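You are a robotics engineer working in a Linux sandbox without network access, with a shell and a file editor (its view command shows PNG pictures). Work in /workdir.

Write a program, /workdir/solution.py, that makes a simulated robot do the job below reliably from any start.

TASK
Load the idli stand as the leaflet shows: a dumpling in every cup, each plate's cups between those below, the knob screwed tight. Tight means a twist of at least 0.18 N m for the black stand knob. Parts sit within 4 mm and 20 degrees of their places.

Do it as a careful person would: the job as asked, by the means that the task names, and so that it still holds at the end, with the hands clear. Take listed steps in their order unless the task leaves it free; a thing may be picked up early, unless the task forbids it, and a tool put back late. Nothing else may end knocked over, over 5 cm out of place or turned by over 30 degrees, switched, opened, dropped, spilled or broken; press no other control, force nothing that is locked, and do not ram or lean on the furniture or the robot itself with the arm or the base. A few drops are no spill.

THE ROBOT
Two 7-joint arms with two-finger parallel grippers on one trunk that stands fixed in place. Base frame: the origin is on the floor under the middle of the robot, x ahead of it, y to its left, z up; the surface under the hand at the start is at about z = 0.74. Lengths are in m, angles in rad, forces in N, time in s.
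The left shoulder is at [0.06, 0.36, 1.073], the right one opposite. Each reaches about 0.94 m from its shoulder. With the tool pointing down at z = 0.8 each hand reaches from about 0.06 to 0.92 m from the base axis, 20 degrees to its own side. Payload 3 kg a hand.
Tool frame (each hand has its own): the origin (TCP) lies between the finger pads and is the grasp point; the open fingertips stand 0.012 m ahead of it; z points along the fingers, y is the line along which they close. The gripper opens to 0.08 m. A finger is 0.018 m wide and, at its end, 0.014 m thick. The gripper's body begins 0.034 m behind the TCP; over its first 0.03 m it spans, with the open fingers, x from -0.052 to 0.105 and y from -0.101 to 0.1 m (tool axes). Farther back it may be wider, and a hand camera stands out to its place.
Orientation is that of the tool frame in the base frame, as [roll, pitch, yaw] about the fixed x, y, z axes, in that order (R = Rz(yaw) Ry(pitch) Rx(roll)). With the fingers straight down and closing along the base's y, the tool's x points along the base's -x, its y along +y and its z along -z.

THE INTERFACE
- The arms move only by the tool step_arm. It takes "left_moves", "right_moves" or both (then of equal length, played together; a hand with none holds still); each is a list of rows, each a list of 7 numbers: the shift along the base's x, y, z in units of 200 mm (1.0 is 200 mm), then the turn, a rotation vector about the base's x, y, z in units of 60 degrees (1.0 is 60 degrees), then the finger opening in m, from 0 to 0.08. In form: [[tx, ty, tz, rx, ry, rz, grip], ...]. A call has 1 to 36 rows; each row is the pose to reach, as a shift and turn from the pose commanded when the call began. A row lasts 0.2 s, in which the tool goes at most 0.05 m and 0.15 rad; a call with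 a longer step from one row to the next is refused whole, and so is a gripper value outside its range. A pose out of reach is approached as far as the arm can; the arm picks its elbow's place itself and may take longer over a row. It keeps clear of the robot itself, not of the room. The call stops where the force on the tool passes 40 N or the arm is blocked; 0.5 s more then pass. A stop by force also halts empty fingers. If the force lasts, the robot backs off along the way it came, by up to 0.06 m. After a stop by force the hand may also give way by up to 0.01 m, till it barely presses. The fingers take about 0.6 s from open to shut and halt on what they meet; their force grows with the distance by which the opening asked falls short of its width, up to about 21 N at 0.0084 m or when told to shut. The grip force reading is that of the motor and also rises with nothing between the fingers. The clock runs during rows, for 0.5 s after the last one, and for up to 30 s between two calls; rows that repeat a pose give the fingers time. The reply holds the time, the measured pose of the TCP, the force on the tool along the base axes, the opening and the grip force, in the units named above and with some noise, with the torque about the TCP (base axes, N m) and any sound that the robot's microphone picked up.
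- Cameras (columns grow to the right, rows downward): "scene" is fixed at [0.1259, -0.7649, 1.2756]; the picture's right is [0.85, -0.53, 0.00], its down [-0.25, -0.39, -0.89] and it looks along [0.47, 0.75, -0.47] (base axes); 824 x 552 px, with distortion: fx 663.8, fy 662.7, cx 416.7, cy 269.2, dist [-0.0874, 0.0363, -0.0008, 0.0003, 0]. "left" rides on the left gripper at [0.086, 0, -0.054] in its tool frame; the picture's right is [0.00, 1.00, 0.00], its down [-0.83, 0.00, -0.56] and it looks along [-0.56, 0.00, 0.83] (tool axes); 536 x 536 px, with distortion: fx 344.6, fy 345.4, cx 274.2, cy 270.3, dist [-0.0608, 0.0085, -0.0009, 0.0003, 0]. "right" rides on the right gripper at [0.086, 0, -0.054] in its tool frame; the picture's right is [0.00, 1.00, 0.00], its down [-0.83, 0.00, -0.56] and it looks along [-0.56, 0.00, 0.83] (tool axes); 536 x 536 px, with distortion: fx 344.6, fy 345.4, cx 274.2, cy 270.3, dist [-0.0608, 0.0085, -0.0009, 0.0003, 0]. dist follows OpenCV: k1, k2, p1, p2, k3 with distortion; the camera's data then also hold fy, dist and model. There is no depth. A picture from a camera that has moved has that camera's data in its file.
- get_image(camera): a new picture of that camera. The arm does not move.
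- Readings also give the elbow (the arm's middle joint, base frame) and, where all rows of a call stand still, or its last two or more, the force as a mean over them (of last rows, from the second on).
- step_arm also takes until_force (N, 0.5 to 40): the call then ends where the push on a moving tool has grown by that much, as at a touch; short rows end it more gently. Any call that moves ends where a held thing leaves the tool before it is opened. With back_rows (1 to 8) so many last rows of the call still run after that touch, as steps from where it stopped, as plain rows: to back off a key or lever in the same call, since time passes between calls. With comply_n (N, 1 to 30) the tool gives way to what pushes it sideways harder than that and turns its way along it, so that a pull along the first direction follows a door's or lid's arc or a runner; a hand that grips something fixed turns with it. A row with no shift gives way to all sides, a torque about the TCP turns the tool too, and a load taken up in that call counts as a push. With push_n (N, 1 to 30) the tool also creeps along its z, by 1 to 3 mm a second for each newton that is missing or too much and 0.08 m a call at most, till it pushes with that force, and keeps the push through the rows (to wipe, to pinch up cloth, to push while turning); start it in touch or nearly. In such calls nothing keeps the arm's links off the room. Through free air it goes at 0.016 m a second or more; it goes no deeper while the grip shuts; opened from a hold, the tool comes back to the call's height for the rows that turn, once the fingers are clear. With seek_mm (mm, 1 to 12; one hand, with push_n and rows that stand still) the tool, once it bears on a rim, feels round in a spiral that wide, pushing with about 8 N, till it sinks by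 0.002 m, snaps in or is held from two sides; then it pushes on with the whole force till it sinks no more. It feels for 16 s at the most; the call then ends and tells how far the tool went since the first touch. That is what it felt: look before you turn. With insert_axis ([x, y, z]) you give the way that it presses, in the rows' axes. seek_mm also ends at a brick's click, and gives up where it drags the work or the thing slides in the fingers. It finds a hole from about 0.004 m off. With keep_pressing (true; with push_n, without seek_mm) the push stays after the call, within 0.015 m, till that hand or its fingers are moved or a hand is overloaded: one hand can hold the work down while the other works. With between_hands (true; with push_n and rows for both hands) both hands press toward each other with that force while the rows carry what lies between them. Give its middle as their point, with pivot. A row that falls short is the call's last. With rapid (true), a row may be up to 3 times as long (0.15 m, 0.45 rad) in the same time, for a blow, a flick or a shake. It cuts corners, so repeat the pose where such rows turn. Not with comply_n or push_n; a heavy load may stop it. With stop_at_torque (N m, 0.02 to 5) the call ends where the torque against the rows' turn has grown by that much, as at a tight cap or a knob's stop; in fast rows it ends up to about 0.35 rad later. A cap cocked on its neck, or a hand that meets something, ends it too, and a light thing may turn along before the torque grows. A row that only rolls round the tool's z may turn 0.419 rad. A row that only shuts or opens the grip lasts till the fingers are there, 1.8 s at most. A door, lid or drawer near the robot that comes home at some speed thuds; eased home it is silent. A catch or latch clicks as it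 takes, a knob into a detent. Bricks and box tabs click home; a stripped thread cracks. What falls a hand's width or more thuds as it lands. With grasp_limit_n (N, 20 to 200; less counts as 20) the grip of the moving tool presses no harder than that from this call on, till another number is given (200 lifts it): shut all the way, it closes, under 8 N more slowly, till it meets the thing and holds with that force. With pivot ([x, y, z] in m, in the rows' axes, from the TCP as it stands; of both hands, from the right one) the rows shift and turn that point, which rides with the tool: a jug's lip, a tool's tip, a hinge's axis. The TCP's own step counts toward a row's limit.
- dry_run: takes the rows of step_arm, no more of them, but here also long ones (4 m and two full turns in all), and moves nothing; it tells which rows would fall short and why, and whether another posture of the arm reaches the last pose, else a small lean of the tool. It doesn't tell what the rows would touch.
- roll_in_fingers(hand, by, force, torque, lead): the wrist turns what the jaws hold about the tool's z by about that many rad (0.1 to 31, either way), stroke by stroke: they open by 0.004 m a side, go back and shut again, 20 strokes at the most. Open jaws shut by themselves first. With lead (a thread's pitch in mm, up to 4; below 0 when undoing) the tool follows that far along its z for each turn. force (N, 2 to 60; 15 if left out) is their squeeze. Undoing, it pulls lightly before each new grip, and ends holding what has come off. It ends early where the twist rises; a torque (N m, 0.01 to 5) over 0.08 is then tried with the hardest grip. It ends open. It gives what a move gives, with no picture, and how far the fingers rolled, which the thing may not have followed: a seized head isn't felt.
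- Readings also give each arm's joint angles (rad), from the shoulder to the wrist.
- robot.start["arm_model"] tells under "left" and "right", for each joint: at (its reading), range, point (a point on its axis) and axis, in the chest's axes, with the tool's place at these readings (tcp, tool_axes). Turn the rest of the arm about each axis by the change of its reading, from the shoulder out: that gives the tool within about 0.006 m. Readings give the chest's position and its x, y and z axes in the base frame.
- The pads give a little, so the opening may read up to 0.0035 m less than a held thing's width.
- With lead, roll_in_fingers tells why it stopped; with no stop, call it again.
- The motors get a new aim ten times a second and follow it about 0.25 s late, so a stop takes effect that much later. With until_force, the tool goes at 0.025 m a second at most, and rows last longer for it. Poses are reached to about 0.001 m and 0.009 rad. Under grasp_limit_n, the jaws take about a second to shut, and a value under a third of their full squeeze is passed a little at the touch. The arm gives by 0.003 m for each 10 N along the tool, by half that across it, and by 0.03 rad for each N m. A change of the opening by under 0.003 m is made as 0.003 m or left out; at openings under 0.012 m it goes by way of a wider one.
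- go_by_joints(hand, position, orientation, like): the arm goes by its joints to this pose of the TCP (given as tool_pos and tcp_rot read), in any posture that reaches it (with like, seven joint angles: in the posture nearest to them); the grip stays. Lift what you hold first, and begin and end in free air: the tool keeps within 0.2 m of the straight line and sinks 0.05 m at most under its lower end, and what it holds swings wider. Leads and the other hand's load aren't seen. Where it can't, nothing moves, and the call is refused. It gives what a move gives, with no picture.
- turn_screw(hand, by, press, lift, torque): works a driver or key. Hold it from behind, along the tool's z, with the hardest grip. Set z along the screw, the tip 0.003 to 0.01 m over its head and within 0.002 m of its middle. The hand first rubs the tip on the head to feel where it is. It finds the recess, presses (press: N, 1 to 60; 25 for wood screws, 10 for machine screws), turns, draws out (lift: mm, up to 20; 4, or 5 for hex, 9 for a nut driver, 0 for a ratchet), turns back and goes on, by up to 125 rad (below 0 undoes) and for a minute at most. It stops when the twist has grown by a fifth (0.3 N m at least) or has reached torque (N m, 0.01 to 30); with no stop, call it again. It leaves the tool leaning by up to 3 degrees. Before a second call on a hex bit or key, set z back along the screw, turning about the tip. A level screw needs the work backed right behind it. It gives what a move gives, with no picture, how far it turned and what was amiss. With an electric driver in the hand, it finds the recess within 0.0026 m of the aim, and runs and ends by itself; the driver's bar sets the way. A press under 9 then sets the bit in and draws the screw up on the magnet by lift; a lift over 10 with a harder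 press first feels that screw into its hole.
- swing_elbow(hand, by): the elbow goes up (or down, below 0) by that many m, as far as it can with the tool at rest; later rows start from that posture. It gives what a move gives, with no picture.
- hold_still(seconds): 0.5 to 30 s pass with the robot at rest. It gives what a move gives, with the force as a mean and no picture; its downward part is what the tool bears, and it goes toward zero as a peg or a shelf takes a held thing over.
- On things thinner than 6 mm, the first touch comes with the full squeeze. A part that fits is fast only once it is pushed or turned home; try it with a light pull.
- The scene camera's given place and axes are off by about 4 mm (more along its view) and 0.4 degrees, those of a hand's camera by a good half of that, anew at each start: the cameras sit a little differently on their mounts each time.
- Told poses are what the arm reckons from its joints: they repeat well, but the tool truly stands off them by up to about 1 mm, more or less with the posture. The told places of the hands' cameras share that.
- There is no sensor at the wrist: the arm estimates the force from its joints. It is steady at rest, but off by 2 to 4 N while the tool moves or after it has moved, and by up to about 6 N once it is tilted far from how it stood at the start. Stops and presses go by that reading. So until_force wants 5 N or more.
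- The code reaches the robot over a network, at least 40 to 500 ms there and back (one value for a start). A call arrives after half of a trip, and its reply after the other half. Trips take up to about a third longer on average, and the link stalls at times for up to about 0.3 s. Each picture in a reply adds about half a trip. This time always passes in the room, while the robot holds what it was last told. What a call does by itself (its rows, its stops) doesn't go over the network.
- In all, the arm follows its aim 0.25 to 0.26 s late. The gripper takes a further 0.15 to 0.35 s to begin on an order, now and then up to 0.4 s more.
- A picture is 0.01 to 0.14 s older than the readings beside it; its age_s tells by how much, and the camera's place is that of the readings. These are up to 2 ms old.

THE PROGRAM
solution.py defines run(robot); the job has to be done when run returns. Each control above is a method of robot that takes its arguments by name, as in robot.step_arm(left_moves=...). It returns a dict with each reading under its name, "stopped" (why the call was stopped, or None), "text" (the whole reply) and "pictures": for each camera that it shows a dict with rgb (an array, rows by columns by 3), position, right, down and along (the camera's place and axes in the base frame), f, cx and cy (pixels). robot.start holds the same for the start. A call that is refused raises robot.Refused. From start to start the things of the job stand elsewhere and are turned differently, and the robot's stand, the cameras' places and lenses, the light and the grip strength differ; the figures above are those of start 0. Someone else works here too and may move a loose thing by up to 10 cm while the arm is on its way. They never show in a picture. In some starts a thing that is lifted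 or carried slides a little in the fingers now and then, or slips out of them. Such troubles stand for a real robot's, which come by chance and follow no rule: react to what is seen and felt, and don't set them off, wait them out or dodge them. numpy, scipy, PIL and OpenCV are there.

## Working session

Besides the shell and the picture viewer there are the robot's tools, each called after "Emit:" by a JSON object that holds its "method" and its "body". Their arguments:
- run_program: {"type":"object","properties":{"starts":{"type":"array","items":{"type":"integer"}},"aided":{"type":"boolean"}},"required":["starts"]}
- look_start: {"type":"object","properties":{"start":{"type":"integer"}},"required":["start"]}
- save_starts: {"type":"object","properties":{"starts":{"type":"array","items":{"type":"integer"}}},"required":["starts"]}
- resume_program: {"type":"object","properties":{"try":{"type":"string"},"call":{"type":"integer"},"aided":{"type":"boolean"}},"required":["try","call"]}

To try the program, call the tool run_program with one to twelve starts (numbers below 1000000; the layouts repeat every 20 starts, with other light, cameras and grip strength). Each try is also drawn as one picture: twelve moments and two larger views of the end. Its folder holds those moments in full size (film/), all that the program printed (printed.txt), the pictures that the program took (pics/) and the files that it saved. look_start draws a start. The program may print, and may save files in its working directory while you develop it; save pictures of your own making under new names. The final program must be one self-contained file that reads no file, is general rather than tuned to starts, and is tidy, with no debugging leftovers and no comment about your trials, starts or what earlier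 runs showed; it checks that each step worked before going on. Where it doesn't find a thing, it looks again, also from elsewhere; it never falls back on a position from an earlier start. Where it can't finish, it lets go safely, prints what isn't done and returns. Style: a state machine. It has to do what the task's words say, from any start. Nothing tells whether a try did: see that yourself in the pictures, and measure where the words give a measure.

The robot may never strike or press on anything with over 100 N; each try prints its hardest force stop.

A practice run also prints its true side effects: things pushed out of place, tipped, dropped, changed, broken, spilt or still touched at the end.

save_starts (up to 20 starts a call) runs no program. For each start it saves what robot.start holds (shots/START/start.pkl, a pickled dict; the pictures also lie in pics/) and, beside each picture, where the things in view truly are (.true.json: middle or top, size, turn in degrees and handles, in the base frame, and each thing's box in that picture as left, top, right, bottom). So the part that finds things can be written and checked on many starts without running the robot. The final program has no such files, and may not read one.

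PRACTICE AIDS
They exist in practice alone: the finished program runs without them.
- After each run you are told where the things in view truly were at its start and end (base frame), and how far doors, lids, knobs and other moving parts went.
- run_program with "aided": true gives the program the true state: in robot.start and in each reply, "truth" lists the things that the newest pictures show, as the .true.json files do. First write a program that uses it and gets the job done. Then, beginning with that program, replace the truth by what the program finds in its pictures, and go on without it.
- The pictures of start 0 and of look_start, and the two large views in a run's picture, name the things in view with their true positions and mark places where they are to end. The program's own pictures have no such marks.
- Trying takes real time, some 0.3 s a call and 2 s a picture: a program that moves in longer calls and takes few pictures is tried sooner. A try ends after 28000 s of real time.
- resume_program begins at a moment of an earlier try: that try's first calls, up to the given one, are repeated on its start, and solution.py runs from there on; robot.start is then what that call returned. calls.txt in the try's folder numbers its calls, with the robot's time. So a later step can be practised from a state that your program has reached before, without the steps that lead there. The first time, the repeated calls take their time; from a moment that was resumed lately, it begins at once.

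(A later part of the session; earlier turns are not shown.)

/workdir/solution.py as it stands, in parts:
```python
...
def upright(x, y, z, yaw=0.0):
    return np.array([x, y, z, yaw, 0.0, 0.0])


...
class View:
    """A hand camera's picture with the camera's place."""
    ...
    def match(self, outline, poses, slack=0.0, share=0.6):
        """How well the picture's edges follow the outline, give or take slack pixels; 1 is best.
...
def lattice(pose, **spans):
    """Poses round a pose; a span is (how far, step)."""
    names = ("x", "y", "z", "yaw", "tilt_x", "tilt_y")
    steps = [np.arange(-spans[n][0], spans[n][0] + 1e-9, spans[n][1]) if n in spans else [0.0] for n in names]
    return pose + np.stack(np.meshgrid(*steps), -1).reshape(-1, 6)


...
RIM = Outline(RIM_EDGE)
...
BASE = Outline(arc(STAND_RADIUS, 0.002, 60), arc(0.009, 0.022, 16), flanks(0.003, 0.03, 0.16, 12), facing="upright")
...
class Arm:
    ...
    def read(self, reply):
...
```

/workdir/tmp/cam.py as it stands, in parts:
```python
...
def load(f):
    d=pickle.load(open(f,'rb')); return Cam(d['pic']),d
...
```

Emit:
{"method": "run_program", "body": {"starts": [74,75,76,77,78,79,80,81,82,83,84,85]}}

```text
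start 74: the program ran to its end; ended at 1099 s after 612 calls; force stops 0; side effects: none; picture: runs/062_start74/film.png
truly, at the start (base frame, m): idli stand middle [0.466, 0.062, 0.826], turned -66.0 degrees; idli plate middle [0.357, 0.434, 0.756], turned -91.0 degrees; rice dumpling middle [0.408, 0.307, 0.761], turned -91.0 degrees; rice dumpling middle [0.483, 0.306, 0.761], turned -41.0 degrees; rice dumpling middle [0.558, 0.305, 0.761], turned 9.0 degrees; steel spacer middle [0.318, 0.306, 0.754], turned -91.0 degrees; idli plate middle [0.376, -0.278, 0.756], turned -76.0 degrees; rice dumpling middle [0.43, -0.152, 0.761], turned -71.0 degrees; rice dumpling middle [0.505, -0.153, 0.761], turned -21.0 degrees; rice dumpling middle [0.58, -0.154, 0.761], turned 29.0 degrees; steel spacer middle [0.34, -0.148, 0.754], turned -91.0 degrees; idli plate middle [0.531, 0.432, 0.756], turned -61.0 degrees; rice dumpling middle [0.418, 0.227, 0.761], turned -88.0 degrees; rice dumpling middle [0.482, 0.236, 0.761], turned -1.0 degrees; rice dumpling middle [0.557, 0.235, 0.761], turned 49.0 degrees; steel spacer middle [0.359, 0.21, 0.754], turned 25.0 degrees
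truly, at the end (base frame, m): idli stand middle [0.469, 0.065, 0.826], turned -74.0 degrees; idli plate middle [0.469, 0.066, 0.89], turned -159.0 degrees; rice dumpling middle [0.484, 0.024, 0.897], turned -125.0 degrees; rice dumpling middle [0.425, 0.072, 0.897], turned -87.0 degrees; rice dumpling middle [0.494, 0.099, 0.897], turned -84.0 degrees; idli plate middle [0.469, 0.065, 0.77], turned -98.0 degrees; rice dumpling middle [0.51, 0.057, 0.857], turned -89.0 degrees; rice dumpling middle [0.452, 0.106, 0.857], turned 36.0 degrees; idli plate middle [0.468, 0.065, 0.85], turned -100.0 degrees; rice dumpling middle [0.496, 0.099, 0.817], turned 73.0 degrees; rice dumpling middle [0.426, 0.073, 0.817], turned -84.0 degrees; idli plate middle [0.469, 0.065, 0.81], turned -39.0 degrees; rice dumpling middle [0.452, 0.106, 0.777], turned -60.0 degrees; black stand knob middle [0.469, 0.065, 0.916], turned 55.0 degrees; red tray middle [0.443, 0.359, 0.746], turned -91.0 degrees

start 75: the program ran to its end; ended at 1377 s after 625 calls; force stops 0; side effects: none; picture: runs/062_start75/film.png
truly, at the start (base frame, m): idli stand middle [0.573, 0.075, 0.826], turned -77.0 degrees; idli plate middle [0.473, 0.411, 0.756], turned -90.0 degrees; rice dumpling middle [0.525, 0.284, 0.761], turned -90.0 degrees; rice dumpling middle [0.6, 0.284, 0.761], turned -40.0 degrees; rice dumpling middle [0.675, 0.284, 0.761], turned 10.0 degrees; steel spacer middle [0.435, 0.281, 0.754], turned -90.0 degrees; idli plate middle [0.473, -0.283, 0.756], turned -72.0 degrees; rice dumpling middle [0.519, -0.153, 0.761], turned -67.0 degrees; rice dumpling middle [0.594, -0.15, 0.761], turned -17.0 degrees; rice dumpling middle [0.668, -0.146,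 0.761], turned 33.0 degrees; steel spacer middle [0.429, -0.156, 0.754], turned -87.0 degrees; idli plate middle [0.647, 0.411, 0.756], turned -60.0 degrees; rice dumpling middle [0.525, 0.214, 0.761], turned -50.0 degrees; rice dumpling middle [0.6, 0.214, 0.761], turned 0.0 degrees; rice dumpling middle [0.675, 0.214, 0.761], turned 50.0 degrees; steel spacer middle [0.689, 0.12, 0.75], turned 82.0 degrees
truly, at the end (base frame, m): idli stand middle [0.505, 0.086, 0.826], turned -97.0 degrees; idli plate middle [0.504, 0.086, 0.77], turned -112.0 degrees; rice dumpling middle [0.471, 0.059, 0.857], turned -143.0 degrees; rice dumpling middle [0.51, 0.041, 0.897], turned -43.0 degrees; idli plate middle [0.504, 0.086, 0.85], turned -113.0 degrees; rice dumpling middle [0.5, 0.129, 0.857], turned -26.0 degrees; rice dumpling middle [0.54, 0.111, 0.897], turned -19.0 degrees; rice dumpling middle [0.466, 0.102, 0.897], turned 22.0 degrees; idli plate middle [0.505, 0.085, 0.81], turned -52.0 degrees; idli plate middle [0.505, 0.085, 0.89], turned -54.0 degrees; black stand knob middle [0.505, 0.086, 0.916], turned 142.0 degrees; red tray middle [0.56, 0.337, 0.746], turned -90.0 degrees

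start 76: the program ran to its end; ended at 1175 s after 589 calls; force stops 0; side effects: none; picture: runs/062_start76/film.png
truly, at the start (base frame, m): idli stand middle [0.513, 0.015, 0.826], turned -83.0 degrees; idli plate middle [0.395, 0.379, 0.756], turned -89.0 degrees; rice dumpling middle [0.449, 0.252, 0.761], turned -89.0 degrees; rice dumpling middle [0.524, 0.253, 0.761], turned -39.0 degrees; rice dumpling middle [0.599, 0.254, 0.761], turned 11.0 degrees; steel spacer middle [0.359, 0.249, 0.754], turned -89.0 degrees; idli plate middle [0.426, -0.325, 0.756], turned -77.0 degrees; rice dumpling middle [0.481, -0.199, 0.761], turned -72.0 degrees; rice dumpling middle [0.556, -0.202, 0.761], turned -22.0 degrees; rice dumpling middle [0.631, -0.204, 0.761], turned 28.0 degrees; steel spacer middle [0.392, -0.195, 0.754], turned -92.0 degrees; idli plate middle [0.569, 0.381, 0.756], turned -59.0 degrees; rice dumpling middle [0.45, 0.182, 0.761], turned -49.0 degrees; rice dumpling middle [0.525, 0.183, 0.761], turned 1.0 degrees; rice dumpling middle [0.61, 0.182, 0.761], turned 31.0 degrees; steel spacer middle [0.396, 0.15, 0.754], turned 33.0 degrees
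truly, at the end (base frame, m): idli stand middle [0.514, 0.017, 0.826], turned -85.0 degrees; idli plate middle [0.514, 0.016, 0.89], turned -33.0 degrees; rice dumpling middle [0.534, -0.023, 0.897], turned -118.0 degrees; rice dumpling middle [0.471, 0.018, 0.897], turned -64.0 degrees; rice dumpling middle [0.538, 0.052, 0.897], turned -78.0 degrees; idli plate middle [0.514, 0.017, 0.77], turned -92.0 degrees; rice dumpling middle [0.558, 0.014, 0.857], turned -65.0 degrees; rice dumpling middle [0.495, 0.056, 0.857], turned 43.0 degrees; rice dumpling middle [0.491, -0.02, 0.857], turned -138.0 degrees; idli plate middle [0.514, 0.016, 0.81], turned -33.0 degrees; rice dumpling middle [0.533, -0.023, 0.817], turned -47.0 degrees; rice dumpling middle [0.491, -0.02, 0.777], turned -49.0 degrees; rice dumpling middle [0.472, 0.018, 0.817], turned -107.0 degrees; idli plate middle [0.514, 0.017, 0.85], turned -93.0 degrees; black stand knob middle [0.514, 0.017, 0.916], turned -130.0 degrees; red tray middle [0.484, 0.306, 0.746], turned -89.0 degrees

start 77: the program ran to its end; ended at 1270 s after 668 calls; force stops 0; side effects: none; picture: runs/062_start77/film.png
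truly, at the start (base frame, m): idli stand middle [0.538, -0.037, 0.826], turned -103.0 degrees; idli plate middle [0.481, 0.33, 0.756], turned -90.0 degrees; rice dumpling middle [0.533, 0.203, 0.761], turned -90.0 degrees; rice dumpling middle [0.608, 0.202, 0.761], turned -40.0 degrees; rice dumpling middle [0.683, 0.202, 0.761], turned 10.0 degrees; steel spacer middle [0.443, 0.201, 0.754], turned -90.0 degrees; idli plate middle [0.472, -0.385, 0.756], turned -73.0 degrees; rice dumpling middle [0.52, -0.257, 0.761], turned -68.0 degrees; rice dumpling middle [0.595, -0.255, 0.761], turned -18.0 degrees; rice dumpling middle [0.67, -0.252, 0.761], turned 32.0 degrees; steel spacer middle [0.43, -0.258, 0.754], turned -88.0 degrees; idli plate middle [0.655, 0.329, 0.756], turned -60.0 degrees; rice dumpling middle [0.532, 0.133, 0.761], turned -50.0 degrees; rice dumpling middle [0.607, 0.132, 0.761], turned 0.0 degrees; rice dumpling middle [0.682, 0.132, 0.761], turned 50.0 degrees; steel spacer middle [0.638, -0.028, 0.75], turned 179.0 degrees
truly, at the end (base frame, m): idli stand middle [0.538, -0.036, 0.826], turned -105.0 degrees; idli plate middle [0.538, -0.036, 0.81], turned -33.0 degrees; rice dumpling middle [0.519, 0.003, 0.857], turned 72.0 degrees; rice dumpling middle [0.557, -0.076, 0.897], turned -66.0 degrees; rice dumpling middle [0.495, -0.032, 0.897], turned -13.0 degrees; idli plate middle [0.538, -0.035, 0.77], turned -93.0 degrees; rice dumpling middle [0.496, -0.034, 0.817], turned 105.0 degrees; rice dumpling middle [0.563, 0.0, 0.897], turned 48.0 degrees; idli plate middle [0.538, -0.035, 0.89], turned -155.0 degrees; rice dumpling middle [0.513, -0.072, 0.857], turned 88.0 degrees; idli plate middle [0.538, -0.036, 0.85],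 turned -94.0 degrees; rice dumpling middle [0.517, 0.004, 0.777], turned 9.0 degrees; rice dumpling middle [0.561, 0.001, 0.817], turned -168.0 degrees; black stand knob middle [0.538, -0.036, 0.916], turned -134.0 degrees; red tray middle [0.557, -0.309, 0.746], turned -88.0 degrees
grip: the fingers met something on the way down to the plate

start 78: the program ran to its end; ended at 1205 s after 614 calls; force stops 0; side effects: none; picture: runs/062_start78/film.png
truly, at the start (base frame, m): idli stand middle [0.576, 0.038, 0.826], turned -87.0 degrees; idli plate middle [0.478, 0.422, 0.756], turned -93.0 degrees; rice dumpling middle [0.524, 0.293, 0.761], turned -93.0 degrees; rice dumpling middle [0.599, 0.289, 0.761], turned -43.0 degrees; rice dumpling middle [0.674, 0.286, 0.761], turned 7.0 degrees; steel spacer middle [0.434, 0.295, 0.754], turned -93.0 degrees; idli plate middle [0.47, -0.286, 0.756], turned -75.0 degrees; rice dumpling middle [0.522, -0.159, 0.761], turned -70.0 degrees; rice dumpling middle [0.597, -0.159, 0.761], turned -20.0 degrees; rice dumpling middle [0.672, -0.159, 0.761], turned 30.0 degrees; steel spacer middle [0.432, -0.157, 0.754], turned -90.0 degrees; idli plate middle [0.652, 0.414, 0.756], turned -63.0 degrees; rice dumpling middle [0.521, 0.223, 0.761], turned -53.0 degrees; rice dumpling middle [0.615, 0.201, 0.761], turned -15.0 degrees; rice dumpling middle [0.684, 0.211, 0.761], turned -84.0 degrees; steel spacer middle [0.448, 0.197, 0.754], turned -129.0 degrees
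truly, at the end (base frame, m): idli plate middle [0.576, 0.035, 0.89], turned -39.0 degrees; rice dumpling middle [0.592, -0.007, 0.897], turned -121.0 degrees; rice dumpling middle [0.533, 0.041, 0.897], turned -76.0 degrees; rice dumpling middle [0.604, 0.069, 0.897], turned 33.0 degrees; idli plate middle [0.577, 0.035, 0.81], turned -37.0 degrees; rice dumpling middle [0.56, 0.075, 0.857], turned -14.0 degrees; rice dumpling middle [0.55, -0.001, 0.857], turned -142.0 degrees; idli plate middle [0.576, 0.035, 0.85], turned -98.0 degrees; idli plate middle [0.577, 0.035, 0.77], turned -96.0 degrees; black stand knob middle [0.576, 0.035, 0.916], turned -145.0 degrees; red tray middle [0.561, 0.344, 0.746], turned -93.0 degrees

start 79: the program ran to its end; ended at 1408 s after 653 calls; force stops 0; side effects: none; picture: runs/062_start79/film.png
truly, at the start (base frame, m): idli stand middle [0.436, 0.042, 0.826], turned -90.0 degrees; idli plate middle [0.357, 0.427, 0.756], turned -86.0 degrees; rice dumpling middle [0.417, 0.303, 0.761], turned -86.0 degrees; rice dumpling middle [0.492, 0.308, 0.761], turned -36.0 degrees; rice dumpling middle [0.567, 0.313, 0.761], turned 14.0 degrees; steel spacer middle [0.327, 0.295, 0.754], turned -86.0 degrees; idli plate middle [0.382, -0.287, 0.756], turned -75.0 degrees; rice dumpling middle [0.433, -0.16, 0.761], turned -70.0 degrees; rice dumpling middle [0.508, -0.159, 0.761], turned -20.0 degrees; rice dumpling middle [0.583, -0.159, 0.761], turned 30.0 degrees; steel spacer middle [0.343, -0.158, 0.754], turned -90.0 degrees; idli plate middle [0.531, 0.438, 0.756], turned -56.0 degrees; rice dumpling middle [0.422, 0.233, 0.761], turned -46.0 degrees; rice dumpling middle [0.496, 0.238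, 0.761], turned 4.0 degrees; rice dumpling middle [0.571, 0.243, 0.761], turned 54.0 degrees; steel spacer middle [0.585, 0.146, 0.75], turned 109.0 degrees
truly, at the end (base frame, m): idli stand middle [0.436, 0.041, 0.826], turned -92.0 degrees; idli plate middle [0.436, 0.041, 0.85], turned -92.0 degrees; rice dumpling middle [0.455, 0.001, 0.897], turned -118.0 degrees; rice dumpling middle [0.394, 0.042, 0.897], turned -75.0 degrees; rice dumpling middle [0.459, 0.078, 0.897], turned -78.0 degrees; idli plate middle [0.436, 0.041, 0.77], turned -92.0 degrees; rice dumpling middle [0.459, 0.077, 0.817], turned -78.0 degrees; rice dumpling middle [0.415, 0.079, 0.857], turned 102.0 degrees; idli plate middle [0.436, 0.04, 0.89], turned -33.0 degrees; rice dumpling middle [0.393, 0.041, 0.817], turned -119.0 degrees; rice dumpling middle [0.412, 0.003, 0.857], turned -18.0 degrees; idli plate middle [0.436, 0.04, 0.81], turned -32.0 degrees; rice dumpling middle [0.416, 0.08, 0.777], turned -29.0 degrees; black stand knob middle [0.436, 0.041, 0.916], turned -6.0 degrees; red tray middle [0.449, 0.358, 0.746], turned -86.0 degrees
grip: the left arm stopped: stopped in row 4 (left hand): the held thing left the tool; the commanded pose is now the measured one

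start 80: the program ran to its end; ended at 1143 s after 609 calls; force stops 0; side effects: none; picture: runs/062_start80/film.png
truly, at the start (base frame, m): idli stand middle [0.54, 0.061, 0.826], turned -84.0 degrees; idli plate middle [0.47, 0.426, 0.756], turned -90.0 degrees; rice dumpling middle [0.522, 0.299, 0.761], turned -90.0 degrees; rice dumpling middle [0.597, 0.299, 0.761], turned -40.0 degrees; rice dumpling middle [0.672, 0.299, 0.761], turned 10.0 degrees; steel spacer middle [0.432, 0.297, 0.754], turned -90.0 degrees; idli plate middle [0.47, -0.286, 0.756], turned -75.0 degrees; rice dumpling middle [0.522, -0.159, 0.761], turned -70.0 degrees; rice dumpling middle [0.597, -0.159, 0.761], turned -20.0 degrees; rice dumpling middle [0.672, -0.159, 0.761], turned 30.0 degrees; steel spacer middle [0.432, -0.157, 0.754], turned -90.0 degrees; idli plate middle [0.644, 0.426, 0.756], turned -60.0 degrees; rice dumpling middle [0.522, 0.229, 0.761], turned -50.0 degrees; rice dumpling middle [0.597, 0.229, 0.761], turned 0.0 degrees; rice dumpling middle [0.672, 0.229, 0.761], turned 50.0 degrees; steel spacer middle [0.437, 0.146, 0.75], turned 112.0 degrees
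truly, at the end (base frame, m): idli plate middle [0.539, 0.06, 0.77], turned -96.0 degrees; rice dumpling middle [0.496, 0.065, 0.897], turned -126.0 degrees; rice dumpling middle [0.557, 0.021, 0.897], turned -79.0 degrees; rice dumpling middle [0.565, 0.096, 0.897], turned 37.0 degrees; idli plate middle [0.539, 0.06, 0.81], turned -36.0 degrees; rice dumpling middle [0.521, 0.101, 0.857], turned 38.0 degrees; rice dumpling middle [0.512, 0.025, 0.857], turned -142.0 degrees; idli plate middle [0.539, 0.061, 0.89], turned -36.0 degrees; idli plate middle [0.539, 0.061, 0.85], turned -96.0 degrees; black stand knob middle [0.539, 0.06, 0.916], turned 146.0 degrees; red tray middle [0.557, 0.352, 0.746], turned -90.0 degrees

start 81: the program ran to its end; ended at 1313 s after 607 calls; force stops 0; side effects: none; picture: runs/062_start81/film.png
truly, at the start (base frame, m): idli stand middle [0.596, 0.13, 0.826], turned -105.0 degrees; idli plate middle [0.477, 0.471, 0.756], turned -90.0 degrees; rice dumpling middle [0.529, 0.344, 0.761], turned -90.0 degrees; rice dumpling middle [0.604, 0.344, 0.761], turned -40.0 degrees; rice dumpling middle [0.679, 0.344, 0.761], turned 10.0 degrees; steel spacer middle [0.439, 0.342, 0.754], turned -90.0 degrees; idli plate middle [0.47, -0.24, 0.756], turned -73.0 degrees; rice dumpling middle [0.518, -0.112, 0.761], turned -68.0 degrees; rice dumpling middle [0.593, -0.11, 0.761], turned -18.0 degrees; rice dumpling middle [0.668, -0.108, 0.761], turned 32.0 degrees; steel spacer middle [0.428, -0.112, 0.754], turned -88.0 degrees; idli plate middle [0.651, 0.471, 0.756], turned -60.0 degrees; rice dumpling middle [0.529, 0.274, 0.761], turned -50.0 degrees; rice dumpling middle [0.604, 0.274, 0.761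], turned 0.0 degrees; rice dumpling middle [0.679, 0.274, 0.761], turned 50.0 degrees; steel spacer middle [0.484, 0.068, 0.75], turned -144.0 degrees
truly, at the end (base frame, m): idli stand middle [0.598, 0.132, 0.826], turned -107.0 degrees; idli plate middle [0.597, 0.132, 0.85], turned -92.0 degrees; rice dumpling middle [0.575, 0.096, 0.857], turned 178.0 degrees; rice dumpling middle [0.641, 0.131, 0.857], turned -67.0 degrees; rice dumpling middle [0.578, 0.169, 0.857], turned 102.0 degrees; idli plate middle [0.598, 0.132, 0.89], turned -32.0 degrees; rice dumpling middle [0.621, 0.17, 0.897], turned 102.0 degrees; rice dumpling middle [0.554, 0.134, 0.897], turned -63.0 degrees; rice dumpling middle [0.62, 0.096, 0.897], turned 142.0 degrees; idli plate middle [0.597, 0.132, 0.77], turned -93.0 degrees; idli plate middle [0.598, 0.132, 0.81], turned -32.0 degrees; rice dumpling middle [0.556, 0.135, 0.817], turned 120.0 degrees; rice dumpling middle [0.618, 0.094, 0.817], turned -111.0 degrees; black stand knob middle [0.598, 0.132, 0.916], turned -64.0 degrees; red tray middle [0.564, 0.397, 0.746], turned -90.0 degrees

start 82: the program ran to its end; ended at 1219 s after 618 calls; force stops 0; side effects: none; picture: runs/062_start82/film.png
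truly, at the start (base frame, m): idli stand middle [0.514, 0.046, 0.826], turned -90.0 degrees; idli plate middle [0.42, 0.425, 0.756], turned -89.0 degrees; rice dumpling middle [0.474, 0.299, 0.761], turned -89.0 degrees; rice dumpling middle [0.549, 0.3, 0.761], turned -39.0 degrees; rice dumpling middle [0.624, 0.301, 0.761], turned 11.0 degrees; steel spacer middle [0.384, 0.296, 0.754], turned -89.0 degrees; idli plate middle [0.422, -0.294, 0.756], turned -73.0 degrees; rice dumpling middle [0.47, -0.165, 0.761], turned -68.0 degrees; rice dumpling middle [0.545, -0.163, 0.761], turned -18.0 degrees; rice dumpling middle [0.62, -0.161, 0.761], turned 32.0 degrees; steel spacer middle [0.38, -0.166, 0.754], turned -88.0 degrees; idli plate middle [0.594, 0.428, 0.756], turned -59.0 degrees; rice dumpling middle [0.486, 0.212, 0.761], turned 123.0 degrees; rice dumpling middle [0.55, 0.23, 0.761], turned 1.0 degrees; rice dumpling middle [0.621, 0.218, 0.761], turned 36.0 degrees; steel spacer middle [0.41, 0.055, 0.75], turned 136.0 degrees
truly, at the end (base frame, m): idli stand middle [0.591, 0.084, 0.826], turned -92.0 degrees; idli plate middle [0.591, 0.084, 0.81], turned -36.0 degrees; rice dumpling middle [0.573, 0.124, 0.857], turned 11.0 degrees; rice dumpling middle [0.567, 0.049, 0.857], turned -135.0 degrees; rice dumpling middle [0.635, 0.08, 0.857], turned -14.0 degrees; idli plate middle [0.591, 0.085, 0.89], turned -156.0 degrees; rice dumpling middle [0.617, 0.12, 0.897], turned 106.0 degrees; rice dumpling middle [0.609, 0.045, 0.897], turned 41.0 degrees; rice dumpling middle [0.548, 0.09, 0.897], turned 50.0 degrees; steel spacer middle [0.591, 0.085, 0.872], turned -108.0 degrees; idli plate middle [0.591, 0.084, 0.77], turned -94.0 degrees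; rice dumpling middle [0.572, 0.125, 0.777], turned -143.0 degrees; idli plate middle [0.591, 0.084, 0.85], turned 24.0 degrees; rice dumpling middle [0.616, 0.12, 0.817], turned 12.0 degrees; rice dumpling middle [0.547, 0.089, 0.817], turned -14.0 degrees; black stand knob middle [0.591, 0.084, 0.916], turned 21.0 degrees
approach: the dumpling is not where it was

start 83: the program ran to its end; ended at 1367 s after 613 calls; force stops 0; side effects: none; picture: runs/062_start83/film.png
truly, at the start (base frame, m): idli stand middle [0.538, 0.02, 0.826], turned -100.0 degrees; idli plate middle [0.402, 0.369, 0.756], turned -89.0 degrees; rice dumpling middle [0.455, 0.243, 0.761], turned -89.0 degrees; rice dumpling middle [0.53, 0.243, 0.761], turned -39.0 degrees; rice dumpling middle [0.605, 0.244, 0.761], turned 11.0 degrees; idli plate middle [0.42, -0.328, 0.756], turned -79.0 degrees; rice dumpling middle [0.481, -0.205, 0.761], turned -74.0 degrees; rice dumpling middle [0.556, -0.211, 0.761], turned -24.0 degrees; rice dumpling middle [0.63, -0.216, 0.761], turned 26.0 degrees; steel spacer middle [0.391, -0.197, 0.754], turned -94.0 degrees; idli plate middle [0.576, 0.371, 0.756], turned -59.0 degrees; rice dumpling middle [0.456, 0.173, 0.761], turned -49.0 degrees; rice dumpling middle [0.531, 0.173, 0.761], turned 1.0 degrees; rice dumpling middle [0.606, 0.174, 0.761], turned 51.0 degrees; steel spacer middle [0.441, 0.033, 0.75], turned 165.0 degrees; idli plate middle [0.593, -0.341, 0.756], turned -49.0 degrees
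truly, at the end (base frame, m): idli stand middle [0.54, 0.019, 0.826], turned -103.0 degrees; idli plate middle [0.54, 0.019, 0.89], turned -33.0 degrees; rice dumpling middle [0.559, -0.019, 0.897], turned -114.0 degrees; rice dumpling middle [0.516, -0.017, 0.857], turned -113.0 degrees; rice dumpling middle [0.495, 0.022, 0.897], turned -29.0 degrees; idli plate middle [0.539, 0.02, 0.85], turned -94.0 degrees; rice dumpling middle [0.521, 0.059, 0.857], turned -10.0 degrees; rice dumpling middle [0.563, 0.055, 0.897], turned 51.0 degrees; idli plate middle [0.539, 0.019, 0.77], turned -93.0 degrees; rice dumpling middle [0.515, -0.018, 0.777], turned -12.0 degrees; idli plate middle [0.54, 0.019, 0.81], turned -33.0 degrees; rice dumpling middle [0.559, -0.021, 0.817], turned -129.0 degrees; rice dumpling middle [0.498, 0.02, 0.817], turned -114.0 degrees; black stand knob middle [0.54, 0.019, 0.916], turned -143.0 degrees; red tray middle [0.49, 0.296, 0.746], turned -89.0 degrees; red tray middle [0.512, -0.261, 0.746], turned -94.0 degrees
approach: the dumpling is not where it was

start 84: the program ran to its end; ended at 1206 s after 624 calls; force stops 0; side effects: none; picture: runs/062_start84/film.png
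truly, at the start (base frame, m): idli stand middle [0.485, 0.162, 0.826], turned -93.0 degrees; idli plate middle [0.37, 0.526, 0.756], turned -90.0 degrees; rice dumpling middle [0.422, 0.399, 0.761], turned -90.0 degrees; rice dumpling middle [0.497, 0.399, 0.761], turned -40.0 degrees; rice dumpling middle [0.572, 0.399, 0.761], turned 10.0 degrees; steel spacer middle [0.332, 0.397, 0.754], turned -90.0 degrees; idli plate middle [0.368, -0.18, 0.756], turned -73.0 degrees; rice dumpling middle [0.417, -0.052, 0.761], turned -68.0 degrees; rice dumpling middle [0.492, -0.05, 0.761], turned -18.0 degrees; rice dumpling middle [0.567, -0.048, 0.761], turned 32.0 degrees; steel spacer middle [0.327, -0.052, 0.754], turned -88.0 degrees; idli plate middle [0.544, 0.526, 0.756], turned -60.0 degrees; rice dumpling middle [0.422, 0.329, 0.761], turned -50.0 degrees; rice dumpling middle [0.497, 0.329, 0.761], turned 0.0 degrees; rice dumpling middle [0.572, 0.329, 0.761], turned 50.0 degrees; steel spacer middle [0.383, 0.256, 0.75], turned 165.0 degrees
truly, at the end (base frame, m): idli stand middle [0.488, 0.163, 0.826], turned -97.0 degrees; idli plate middle [0.489, 0.163, 0.89], turned -156.0 degrees; rice dumpling middle [0.447, 0.168, 0.897], turned -128.0 degrees; rice dumpling middle [0.506, 0.124, 0.897], turned -80.0 degrees; rice dumpling middle [0.514, 0.198, 0.897], turned 29.0 degrees; idli plate middle [0.489, 0.163, 0.81], turned -35.0 degrees; rice dumpling middle [0.47, 0.203, 0.857], turned 56.0 degrees; rice dumpling middle [0.465, 0.127, 0.857], turned -153.0 degrees; idli plate middle [0.489, 0.163, 0.85], turned -95.0 degrees; rice dumpling middle [0.513, 0.198, 0.817], turned 11.0 degrees; rice dumpling middle [0.446, 0.166, 0.817], turned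 33.0 degrees; idli plate middle [0.488, 0.162, 0.77], turned 26.0 degrees; rice dumpling middle [0.47, 0.203, 0.777], turned -135.0 degrees; black stand knob middle [0.488, 0.163, 0.916], turned -138.0 degrees; red tray middle [0.457, 0.452, 0.746], turned -90.0 degrees

start 85: the program ran to its end; ended at 1227 s after 638 calls; force stops 0; side effects: none; picture: runs/062_start85/film.png
truly, at the start (base frame, m): idli stand middle [0.487, 0.059, 0.826], turned -94.0 degrees; idli plate middle [0.37, 0.426, 0.756], turned -90.0 degrees; rice dumpling middle [0.422, 0.299, 0.761], turned -90.0 degrees; rice dumpling middle [0.497, 0.299, 0.761], turned -40.0 degrees; rice dumpling middle [0.572, 0.299, 0.761], turned 10.0 degrees; steel spacer middle [0.332, 0.297, 0.754], turned -90.0 degrees; idli plate middle [0.382, -0.289, 0.756], turned -74.0 degrees; rice dumpling middle [0.433, -0.161, 0.761], turned -69.0 degrees; rice dumpling middle [0.508, -0.161, 0.761], turned -19.0 degrees; rice dumpling middle [0.583, -0.16, 0.761], turned 31.0 degrees; steel spacer middle [0.343, -0.16, 0.754], turned -89.0 degrees; idli plate middle [0.544, 0.426, 0.756], turned -60.0 degrees; rice dumpling middle [0.404, 0.218, 0.761], turned -48.0 degrees; rice dumpling middle [0.495, 0.21, 0.761], turned -25.0 degrees; rice dumpling middle [0.572, 0.229, 0.761], turned 50.0 degrees; steel spacer middle [0.371, 0.081, 0.75], turned 46.0 degrees
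truly, at the end (base frame, m): idli stand middle [0.49, 0.057, 0.826], turned -100.0 degrees; idli plate middle [0.49, 0.057, 0.89], turned -41.0 degrees; rice dumpling middle [0.505, 0.015, 0.897], turned -117.0 degrees; rice dumpling middle [0.448, 0.064, 0.897], turned -77.0 degrees; rice dumpling middle [0.518, 0.089, 0.897], turned 33.0 degrees; idli plate middle [0.49, 0.057, 0.85], turned -100.0 degrees; rice dumpling middle [0.476, 0.099, 0.857], turned -22.0 degrees; rice dumpling middle [0.462, 0.023, 0.857], turned -142.0 degrees; idli plate middle [0.49, 0.057, 0.77], turned -98.0 degrees; rice dumpling middle [0.506, 0.015, 0.817], turned -121.0 degrees; rice dumpling middle [0.446, 0.063, 0.817], turned -141.0 degrees; idli plate middle [0.49, 0.056, 0.81], turned -38.0 degrees; rice dumpling middle [0.464, 0.024, 0.777], turned -22.0 degrees; black stand knob middle [0.49, 0.057, 0.916], turned -146.0 degrees; red tray middle [0.457, 0.352, 0.746], turned -90.0 degrees
```

```bash
cd /workdir; cat > tmp/meas.py <<'E'
import numpy as np
def check(T):
    for n,(P,Dm) in T.items():
        P=np.array(P,float); off=[]
        for x,y,t in Dm:
            a=np.radians(P[t,2]+90+np.array([0,120,240])); off.append(np.hypot(P[t,0]+44*np.cos(a)-x,P[t,1]+44*np.sin(a)-y).min())
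        print(n,'stagger err',((np.diff(P[:,2]))%120-60).round(0),'dumplings',len(off),'worst mm %.1f'%max(off))
E
cat > tmp/m62.py <<'E'
from meas import check
check({
74:([(469,65,-98),(469,65,-39),(468,65,-100),(469,66,-159)],[(484,24,3),(425,72,3),(494,99,3),(510,57,2),(452,106,2),(496,99,1),(426,73,1),(452,106,0)]),
75:([(504,86,-112),(505,85,-52),(504,86,-113),(505,85,-54)],[(471,59,2),(510,41,3),(500,129,2),(540,111,3),(466,102,3)]),
76:([(514,17,-92),(514,16,-33),(514,17,-93),(514,16,-33)],[(534,-23,3),(471,18,3),(538,52,3),(558,14,2),(495,56,2),(491,-20,2),(533,-23,1),(491,-20,0),(472,18,1)]),
77:([(538,-35,-93),(538,-36,-33),(538,-36,-94),(538,-35,-155)],[(519,3,2),(557,-76,3),(495,-32,3),(496,-34,1),(563,0,3),(513,-72,2),(517,4,0),(561,1,1)]),
78:([(577,35,-96),(577,35,-37),(576,35,-98),(576,35,-39)],[(592,-7,3),(533,41,3),(604,69,3),(560,75,2),(550,-1,2)]),
79:([(436,41,-92),(436,40,-32),(436,41,-92),(436,40,-33)],[(455,1,3),(394,42,3),(459,78,3),(459,77,1),(415,79,2),(393,41,1),(412,3,2),(416,80,0)]),
80:([(539,60,-96),(539,60,-36),(539,61,-96),(539,61,-36)],[(496,65,3),(557,21,3),(565,96,3),(521,101,2),(512,25,2)]),
81:([(597,132,-93),(598,132,-32),(597,132,-92),(598,132,-32)],[(575,96,2),(641,131,2),(578,169,2),(621,170,3),(554,134,3),(620,96,3),(556,135,1),(618,94,1)]),
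82:([(591,84,-94),(591,84,-36),(591,84,24),(591,85,-156)],[(573,124,2),(567,49,2),(635,80,2),(617,120,3),(609,45,3),(548,90,3),(572,125,0),(616,120,1),(547,89,1)]),
83:([(539,19,-93),(540,19,-33),(539,20,-94),(540,19,-33)],[(559,-19,3),(516,-17,2),(495,22,3),(521,59,2),(563,55,3),(515,-18,0),(559,-21,1),(498,20,1)]),
84:([(488,162,26),(489,163,-35),(489,163,-95),(489,163,-156)],[(447,168,3),(506,124,3),(514,198,3),(470,203,2),(465,127,2),(513,198,1),(446,166,1),(470,203,0)]),
85:([(490,57,-98),(490,56,-38),(490,57,-100),(490,57,-41)],[(505,15,3),(448,64,3),(518,89,3),(476,99,2),(462,23,2),(506,15,1),(446,63,1),(464,24,0)]),
})
E
cd tmp; python m62.py; python - <<'E'
from PIL import Image, ImageDraw
import glob
ims=[]
for d in sorted(glob.glob('/workdir/runs/062_*')):
    im=Image.open(d+'/film.png').convert('RGB'); W,H=im.size
    c=im.crop((0,H-430,W//2,H)).resize((426,286)); ImageDraw.Draw(c).text((4,270),d[-2:],fill=(255,255,0)); ims.append(c)
o=Image.new('RGB',(426*3,286*4))
for k,c in enumerate(ims): o.paste(c,(426*(k%3),286*(k//3)))
o.save('o.png')
E
```

```text
74 stagger err [-1. -1.  1.] dumplings 8 worst mm 2.9
75 stagger err [ 0. -1. -1.] dumplings 5 worst mm 2.2
76 stagger err [-1.  0.  0.] dumplings 9 worst mm 2.0
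77 stagger err [ 0. -1. -1.] dumplings 8 worst mm 2.0
78 stagger err [-1. -1. -1.] dumplings 5 worst mm 1.7
79 stagger err [ 0.  0. -1.] dumplings 8 worst mm 2.0
80 stagger err [0. 0. 0.] dumplings 5 worst mm 1.2
81 stagger err [1. 0. 0.] dumplings 8 worst mm 3.2
82 stagger err [-2.  0.  0.] dumplings 9 worst mm 2.0
83 stagger err [ 0. -1.  1.] dumplings 8 worst mm 2.3
84 stagger err [-1.  0. -1.] dumplings 8 worst mm 1.9
85 stagger err [ 0. -2. -1.] dumplings 8 worst mm 2.0
```

View /workdir/tmp/o.png

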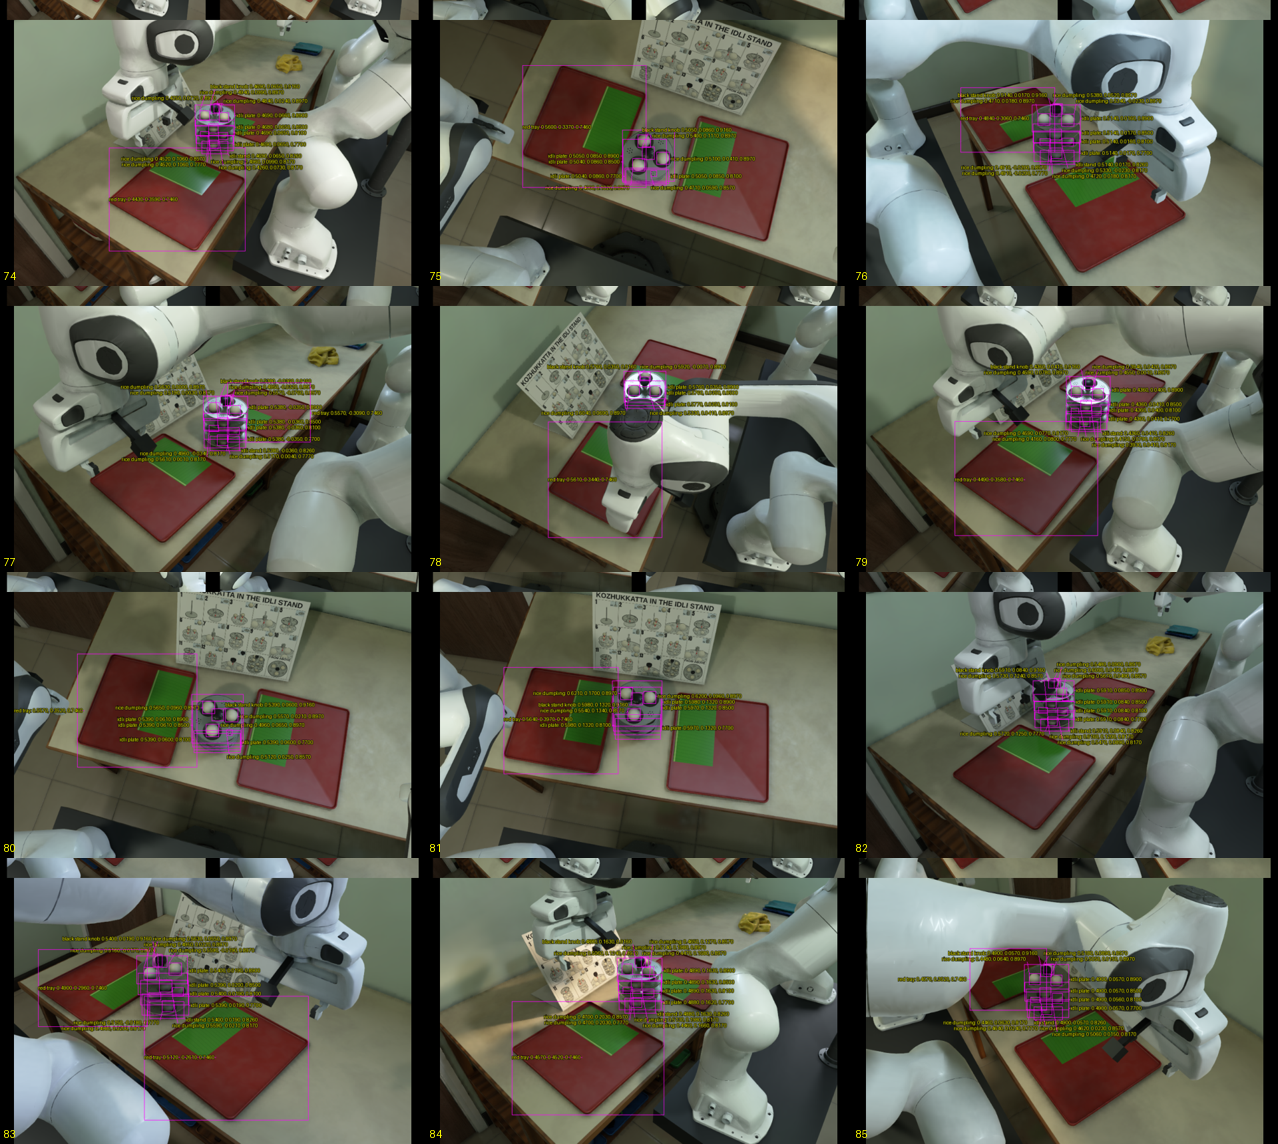

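View /workdir/runs/062_start75/film.png

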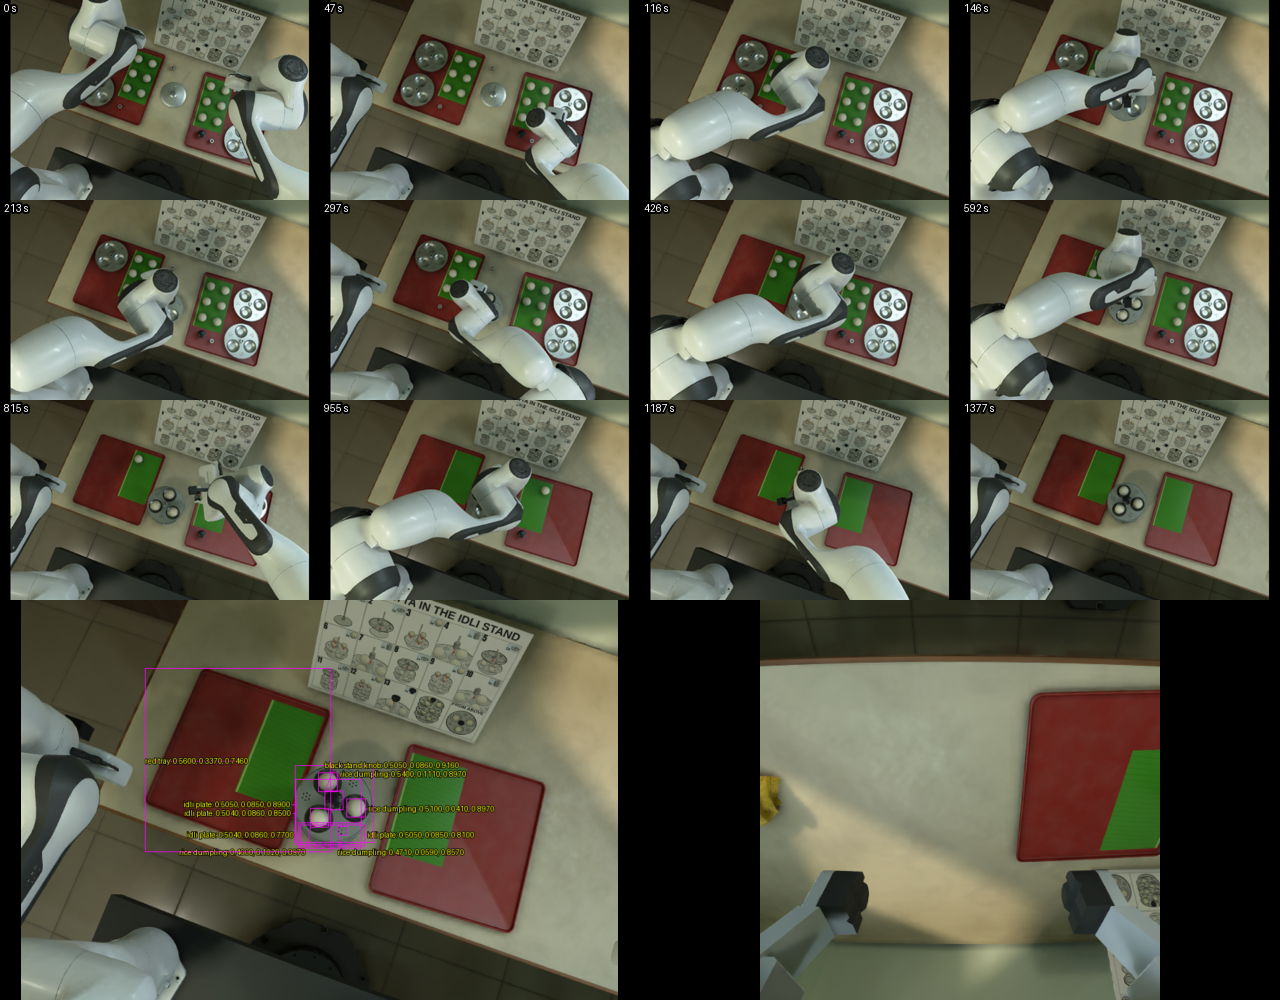

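```bash
cd /workdir/tmp; ls ../runs/062_start75/pics | head -4; ls ../runs/062_start75/pics | wc -l; cat > t82.py <<'E'
import sys,glob,json; sys.path.insert(0,'/workdir')
from solution import *
from PIL import Image
def views(run):
    for f in sorted(glob.glob(f'/workdir/runs/{run}/pics/*.json')):
        if 'scene' in f: continue
        j=json.load(open(f)); g=[p for p in glob.glob(f[:-5]+'.*') if not p.endswith('json')][0]
        j['rgb']=np.array(Image.open(g).convert('RGB'))
        ax=np.array([j['right'],j['down'],j['along']])
        yield f.split('/')[-1][:-5],View(j,np.array(j['position'])+0.3*ax[2]+ax[1],np.eye(3),0.08,np.zeros(6))
if __name__=='__main__':
  for run,a,b in (('062_start75',(0.573,0.075),(0.505,0.086)),('062_start82',(0.514,0.046),(0.591,0.084))):
    out=[]
    for name,v in views(run):
        s=[]
        for p in (a,b):
            sc=[v.match(BASE,lattice(upright(*p,0.74),x=(0.006,0.001),y=(0.006,0.001))).max()]+[v.match(RIM,lattice(upright(*p,0.758+0.04*t),x=(0.007,0.001),y=(0.007,0.001))).max() for t in range(4)]
            s.append((max(sc),int(np.argmax(sc))))
        k=int(s[1][0]>s[0][0])
        if s[k][0]>0.6: out.append(f"{name.split('_')[0]}:{'AB'[k]}{s[k][1]}")
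        if sum('B' in o for o in out)>3: break
    print(run,' '.join(out[-14:]))
E
python t82.py
```

```text
000_left.json
000_left.png
000_right.json
000_right.png
198
062_start75 000:A0 000:A0 043:A0 054:A0 056:A0 059:B0 084:B1 105:B1 114:B1
062_start82 042:A0 044:A0 053:A0 055:A0 058:B0 084:B1 105:B1 114:B1
```

```bash
cd /workdir && md5sum solution.py /tmp/final_062.py && python -c "import ast;ast.parse(open('solution.py').read());print('parses')" && grep -nE "open\(|imwrite|truth|pickle|np\.load|np\.save" solution.py; ls -d */062* 2>/dev/null; for d in $(ls -d */062* 2>/dev/null); do echo "== $d"; cat $d/printed.txt; done
```

```text
3d141739b12f7bc188790e80d9cb2661  solution.py
3d141739b12f7bc188790e80d9cb2661  /tmp/final_062.py
parses
runs/062_start74
runs/062_start75
runs/062_start76
runs/062_start77
runs/062_start78
runs/062_start79
runs/062_start80
runs/062_start81
runs/062_start82
runs/062_start83
runs/062_start84
runs/062_start85
== runs/062_start74
== runs/062_start75
== runs/062_start76
== runs/062_start77
grip: the fingers met something on the way down to the plate
== runs/062_start78
== runs/062_start79
grip: the left arm stopped: stopped in row 4 (left hand): the held thing left the tool; the commanded pose is now the measured one
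== runs/062_start80
== runs/062_start81
== runs/062_start82
approach: the dumpling is not where it was
== runs/062_start83
approach: the dumpling is not where it was
== runs/062_start84
== runs/062_start85
```

```bash
cd /workdir && ls runs/062_start79 runs/062_start79/film && grep -n -i -B8 -A6 "left the tool" runs/062_start79/calls.txt | cut -c1-260; wc -l runs/062_start79/calls.txt; head -5 runs/062_start79/calls.txt | cut -c1-260
```

```text
runs/062_start79:
calls.txt
film
film.png
pics
printed.txt
solution.py

runs/062_start79/film:
00_0s.png
01_43s.png
02_108s.png
03_154s.png
04_215s.png
05_311s.png
06_486s.png
07_671s.png
08_892s.png
09_1046s.png
10_1266s.png
11_1408s.png
653 runs/062_start79/calls.txt
1 2.3 s step_arm
2 3.9 s step_arm
3 4.2 s get_image
4 6.7 s step_arm
5 7.0 s get_image
```

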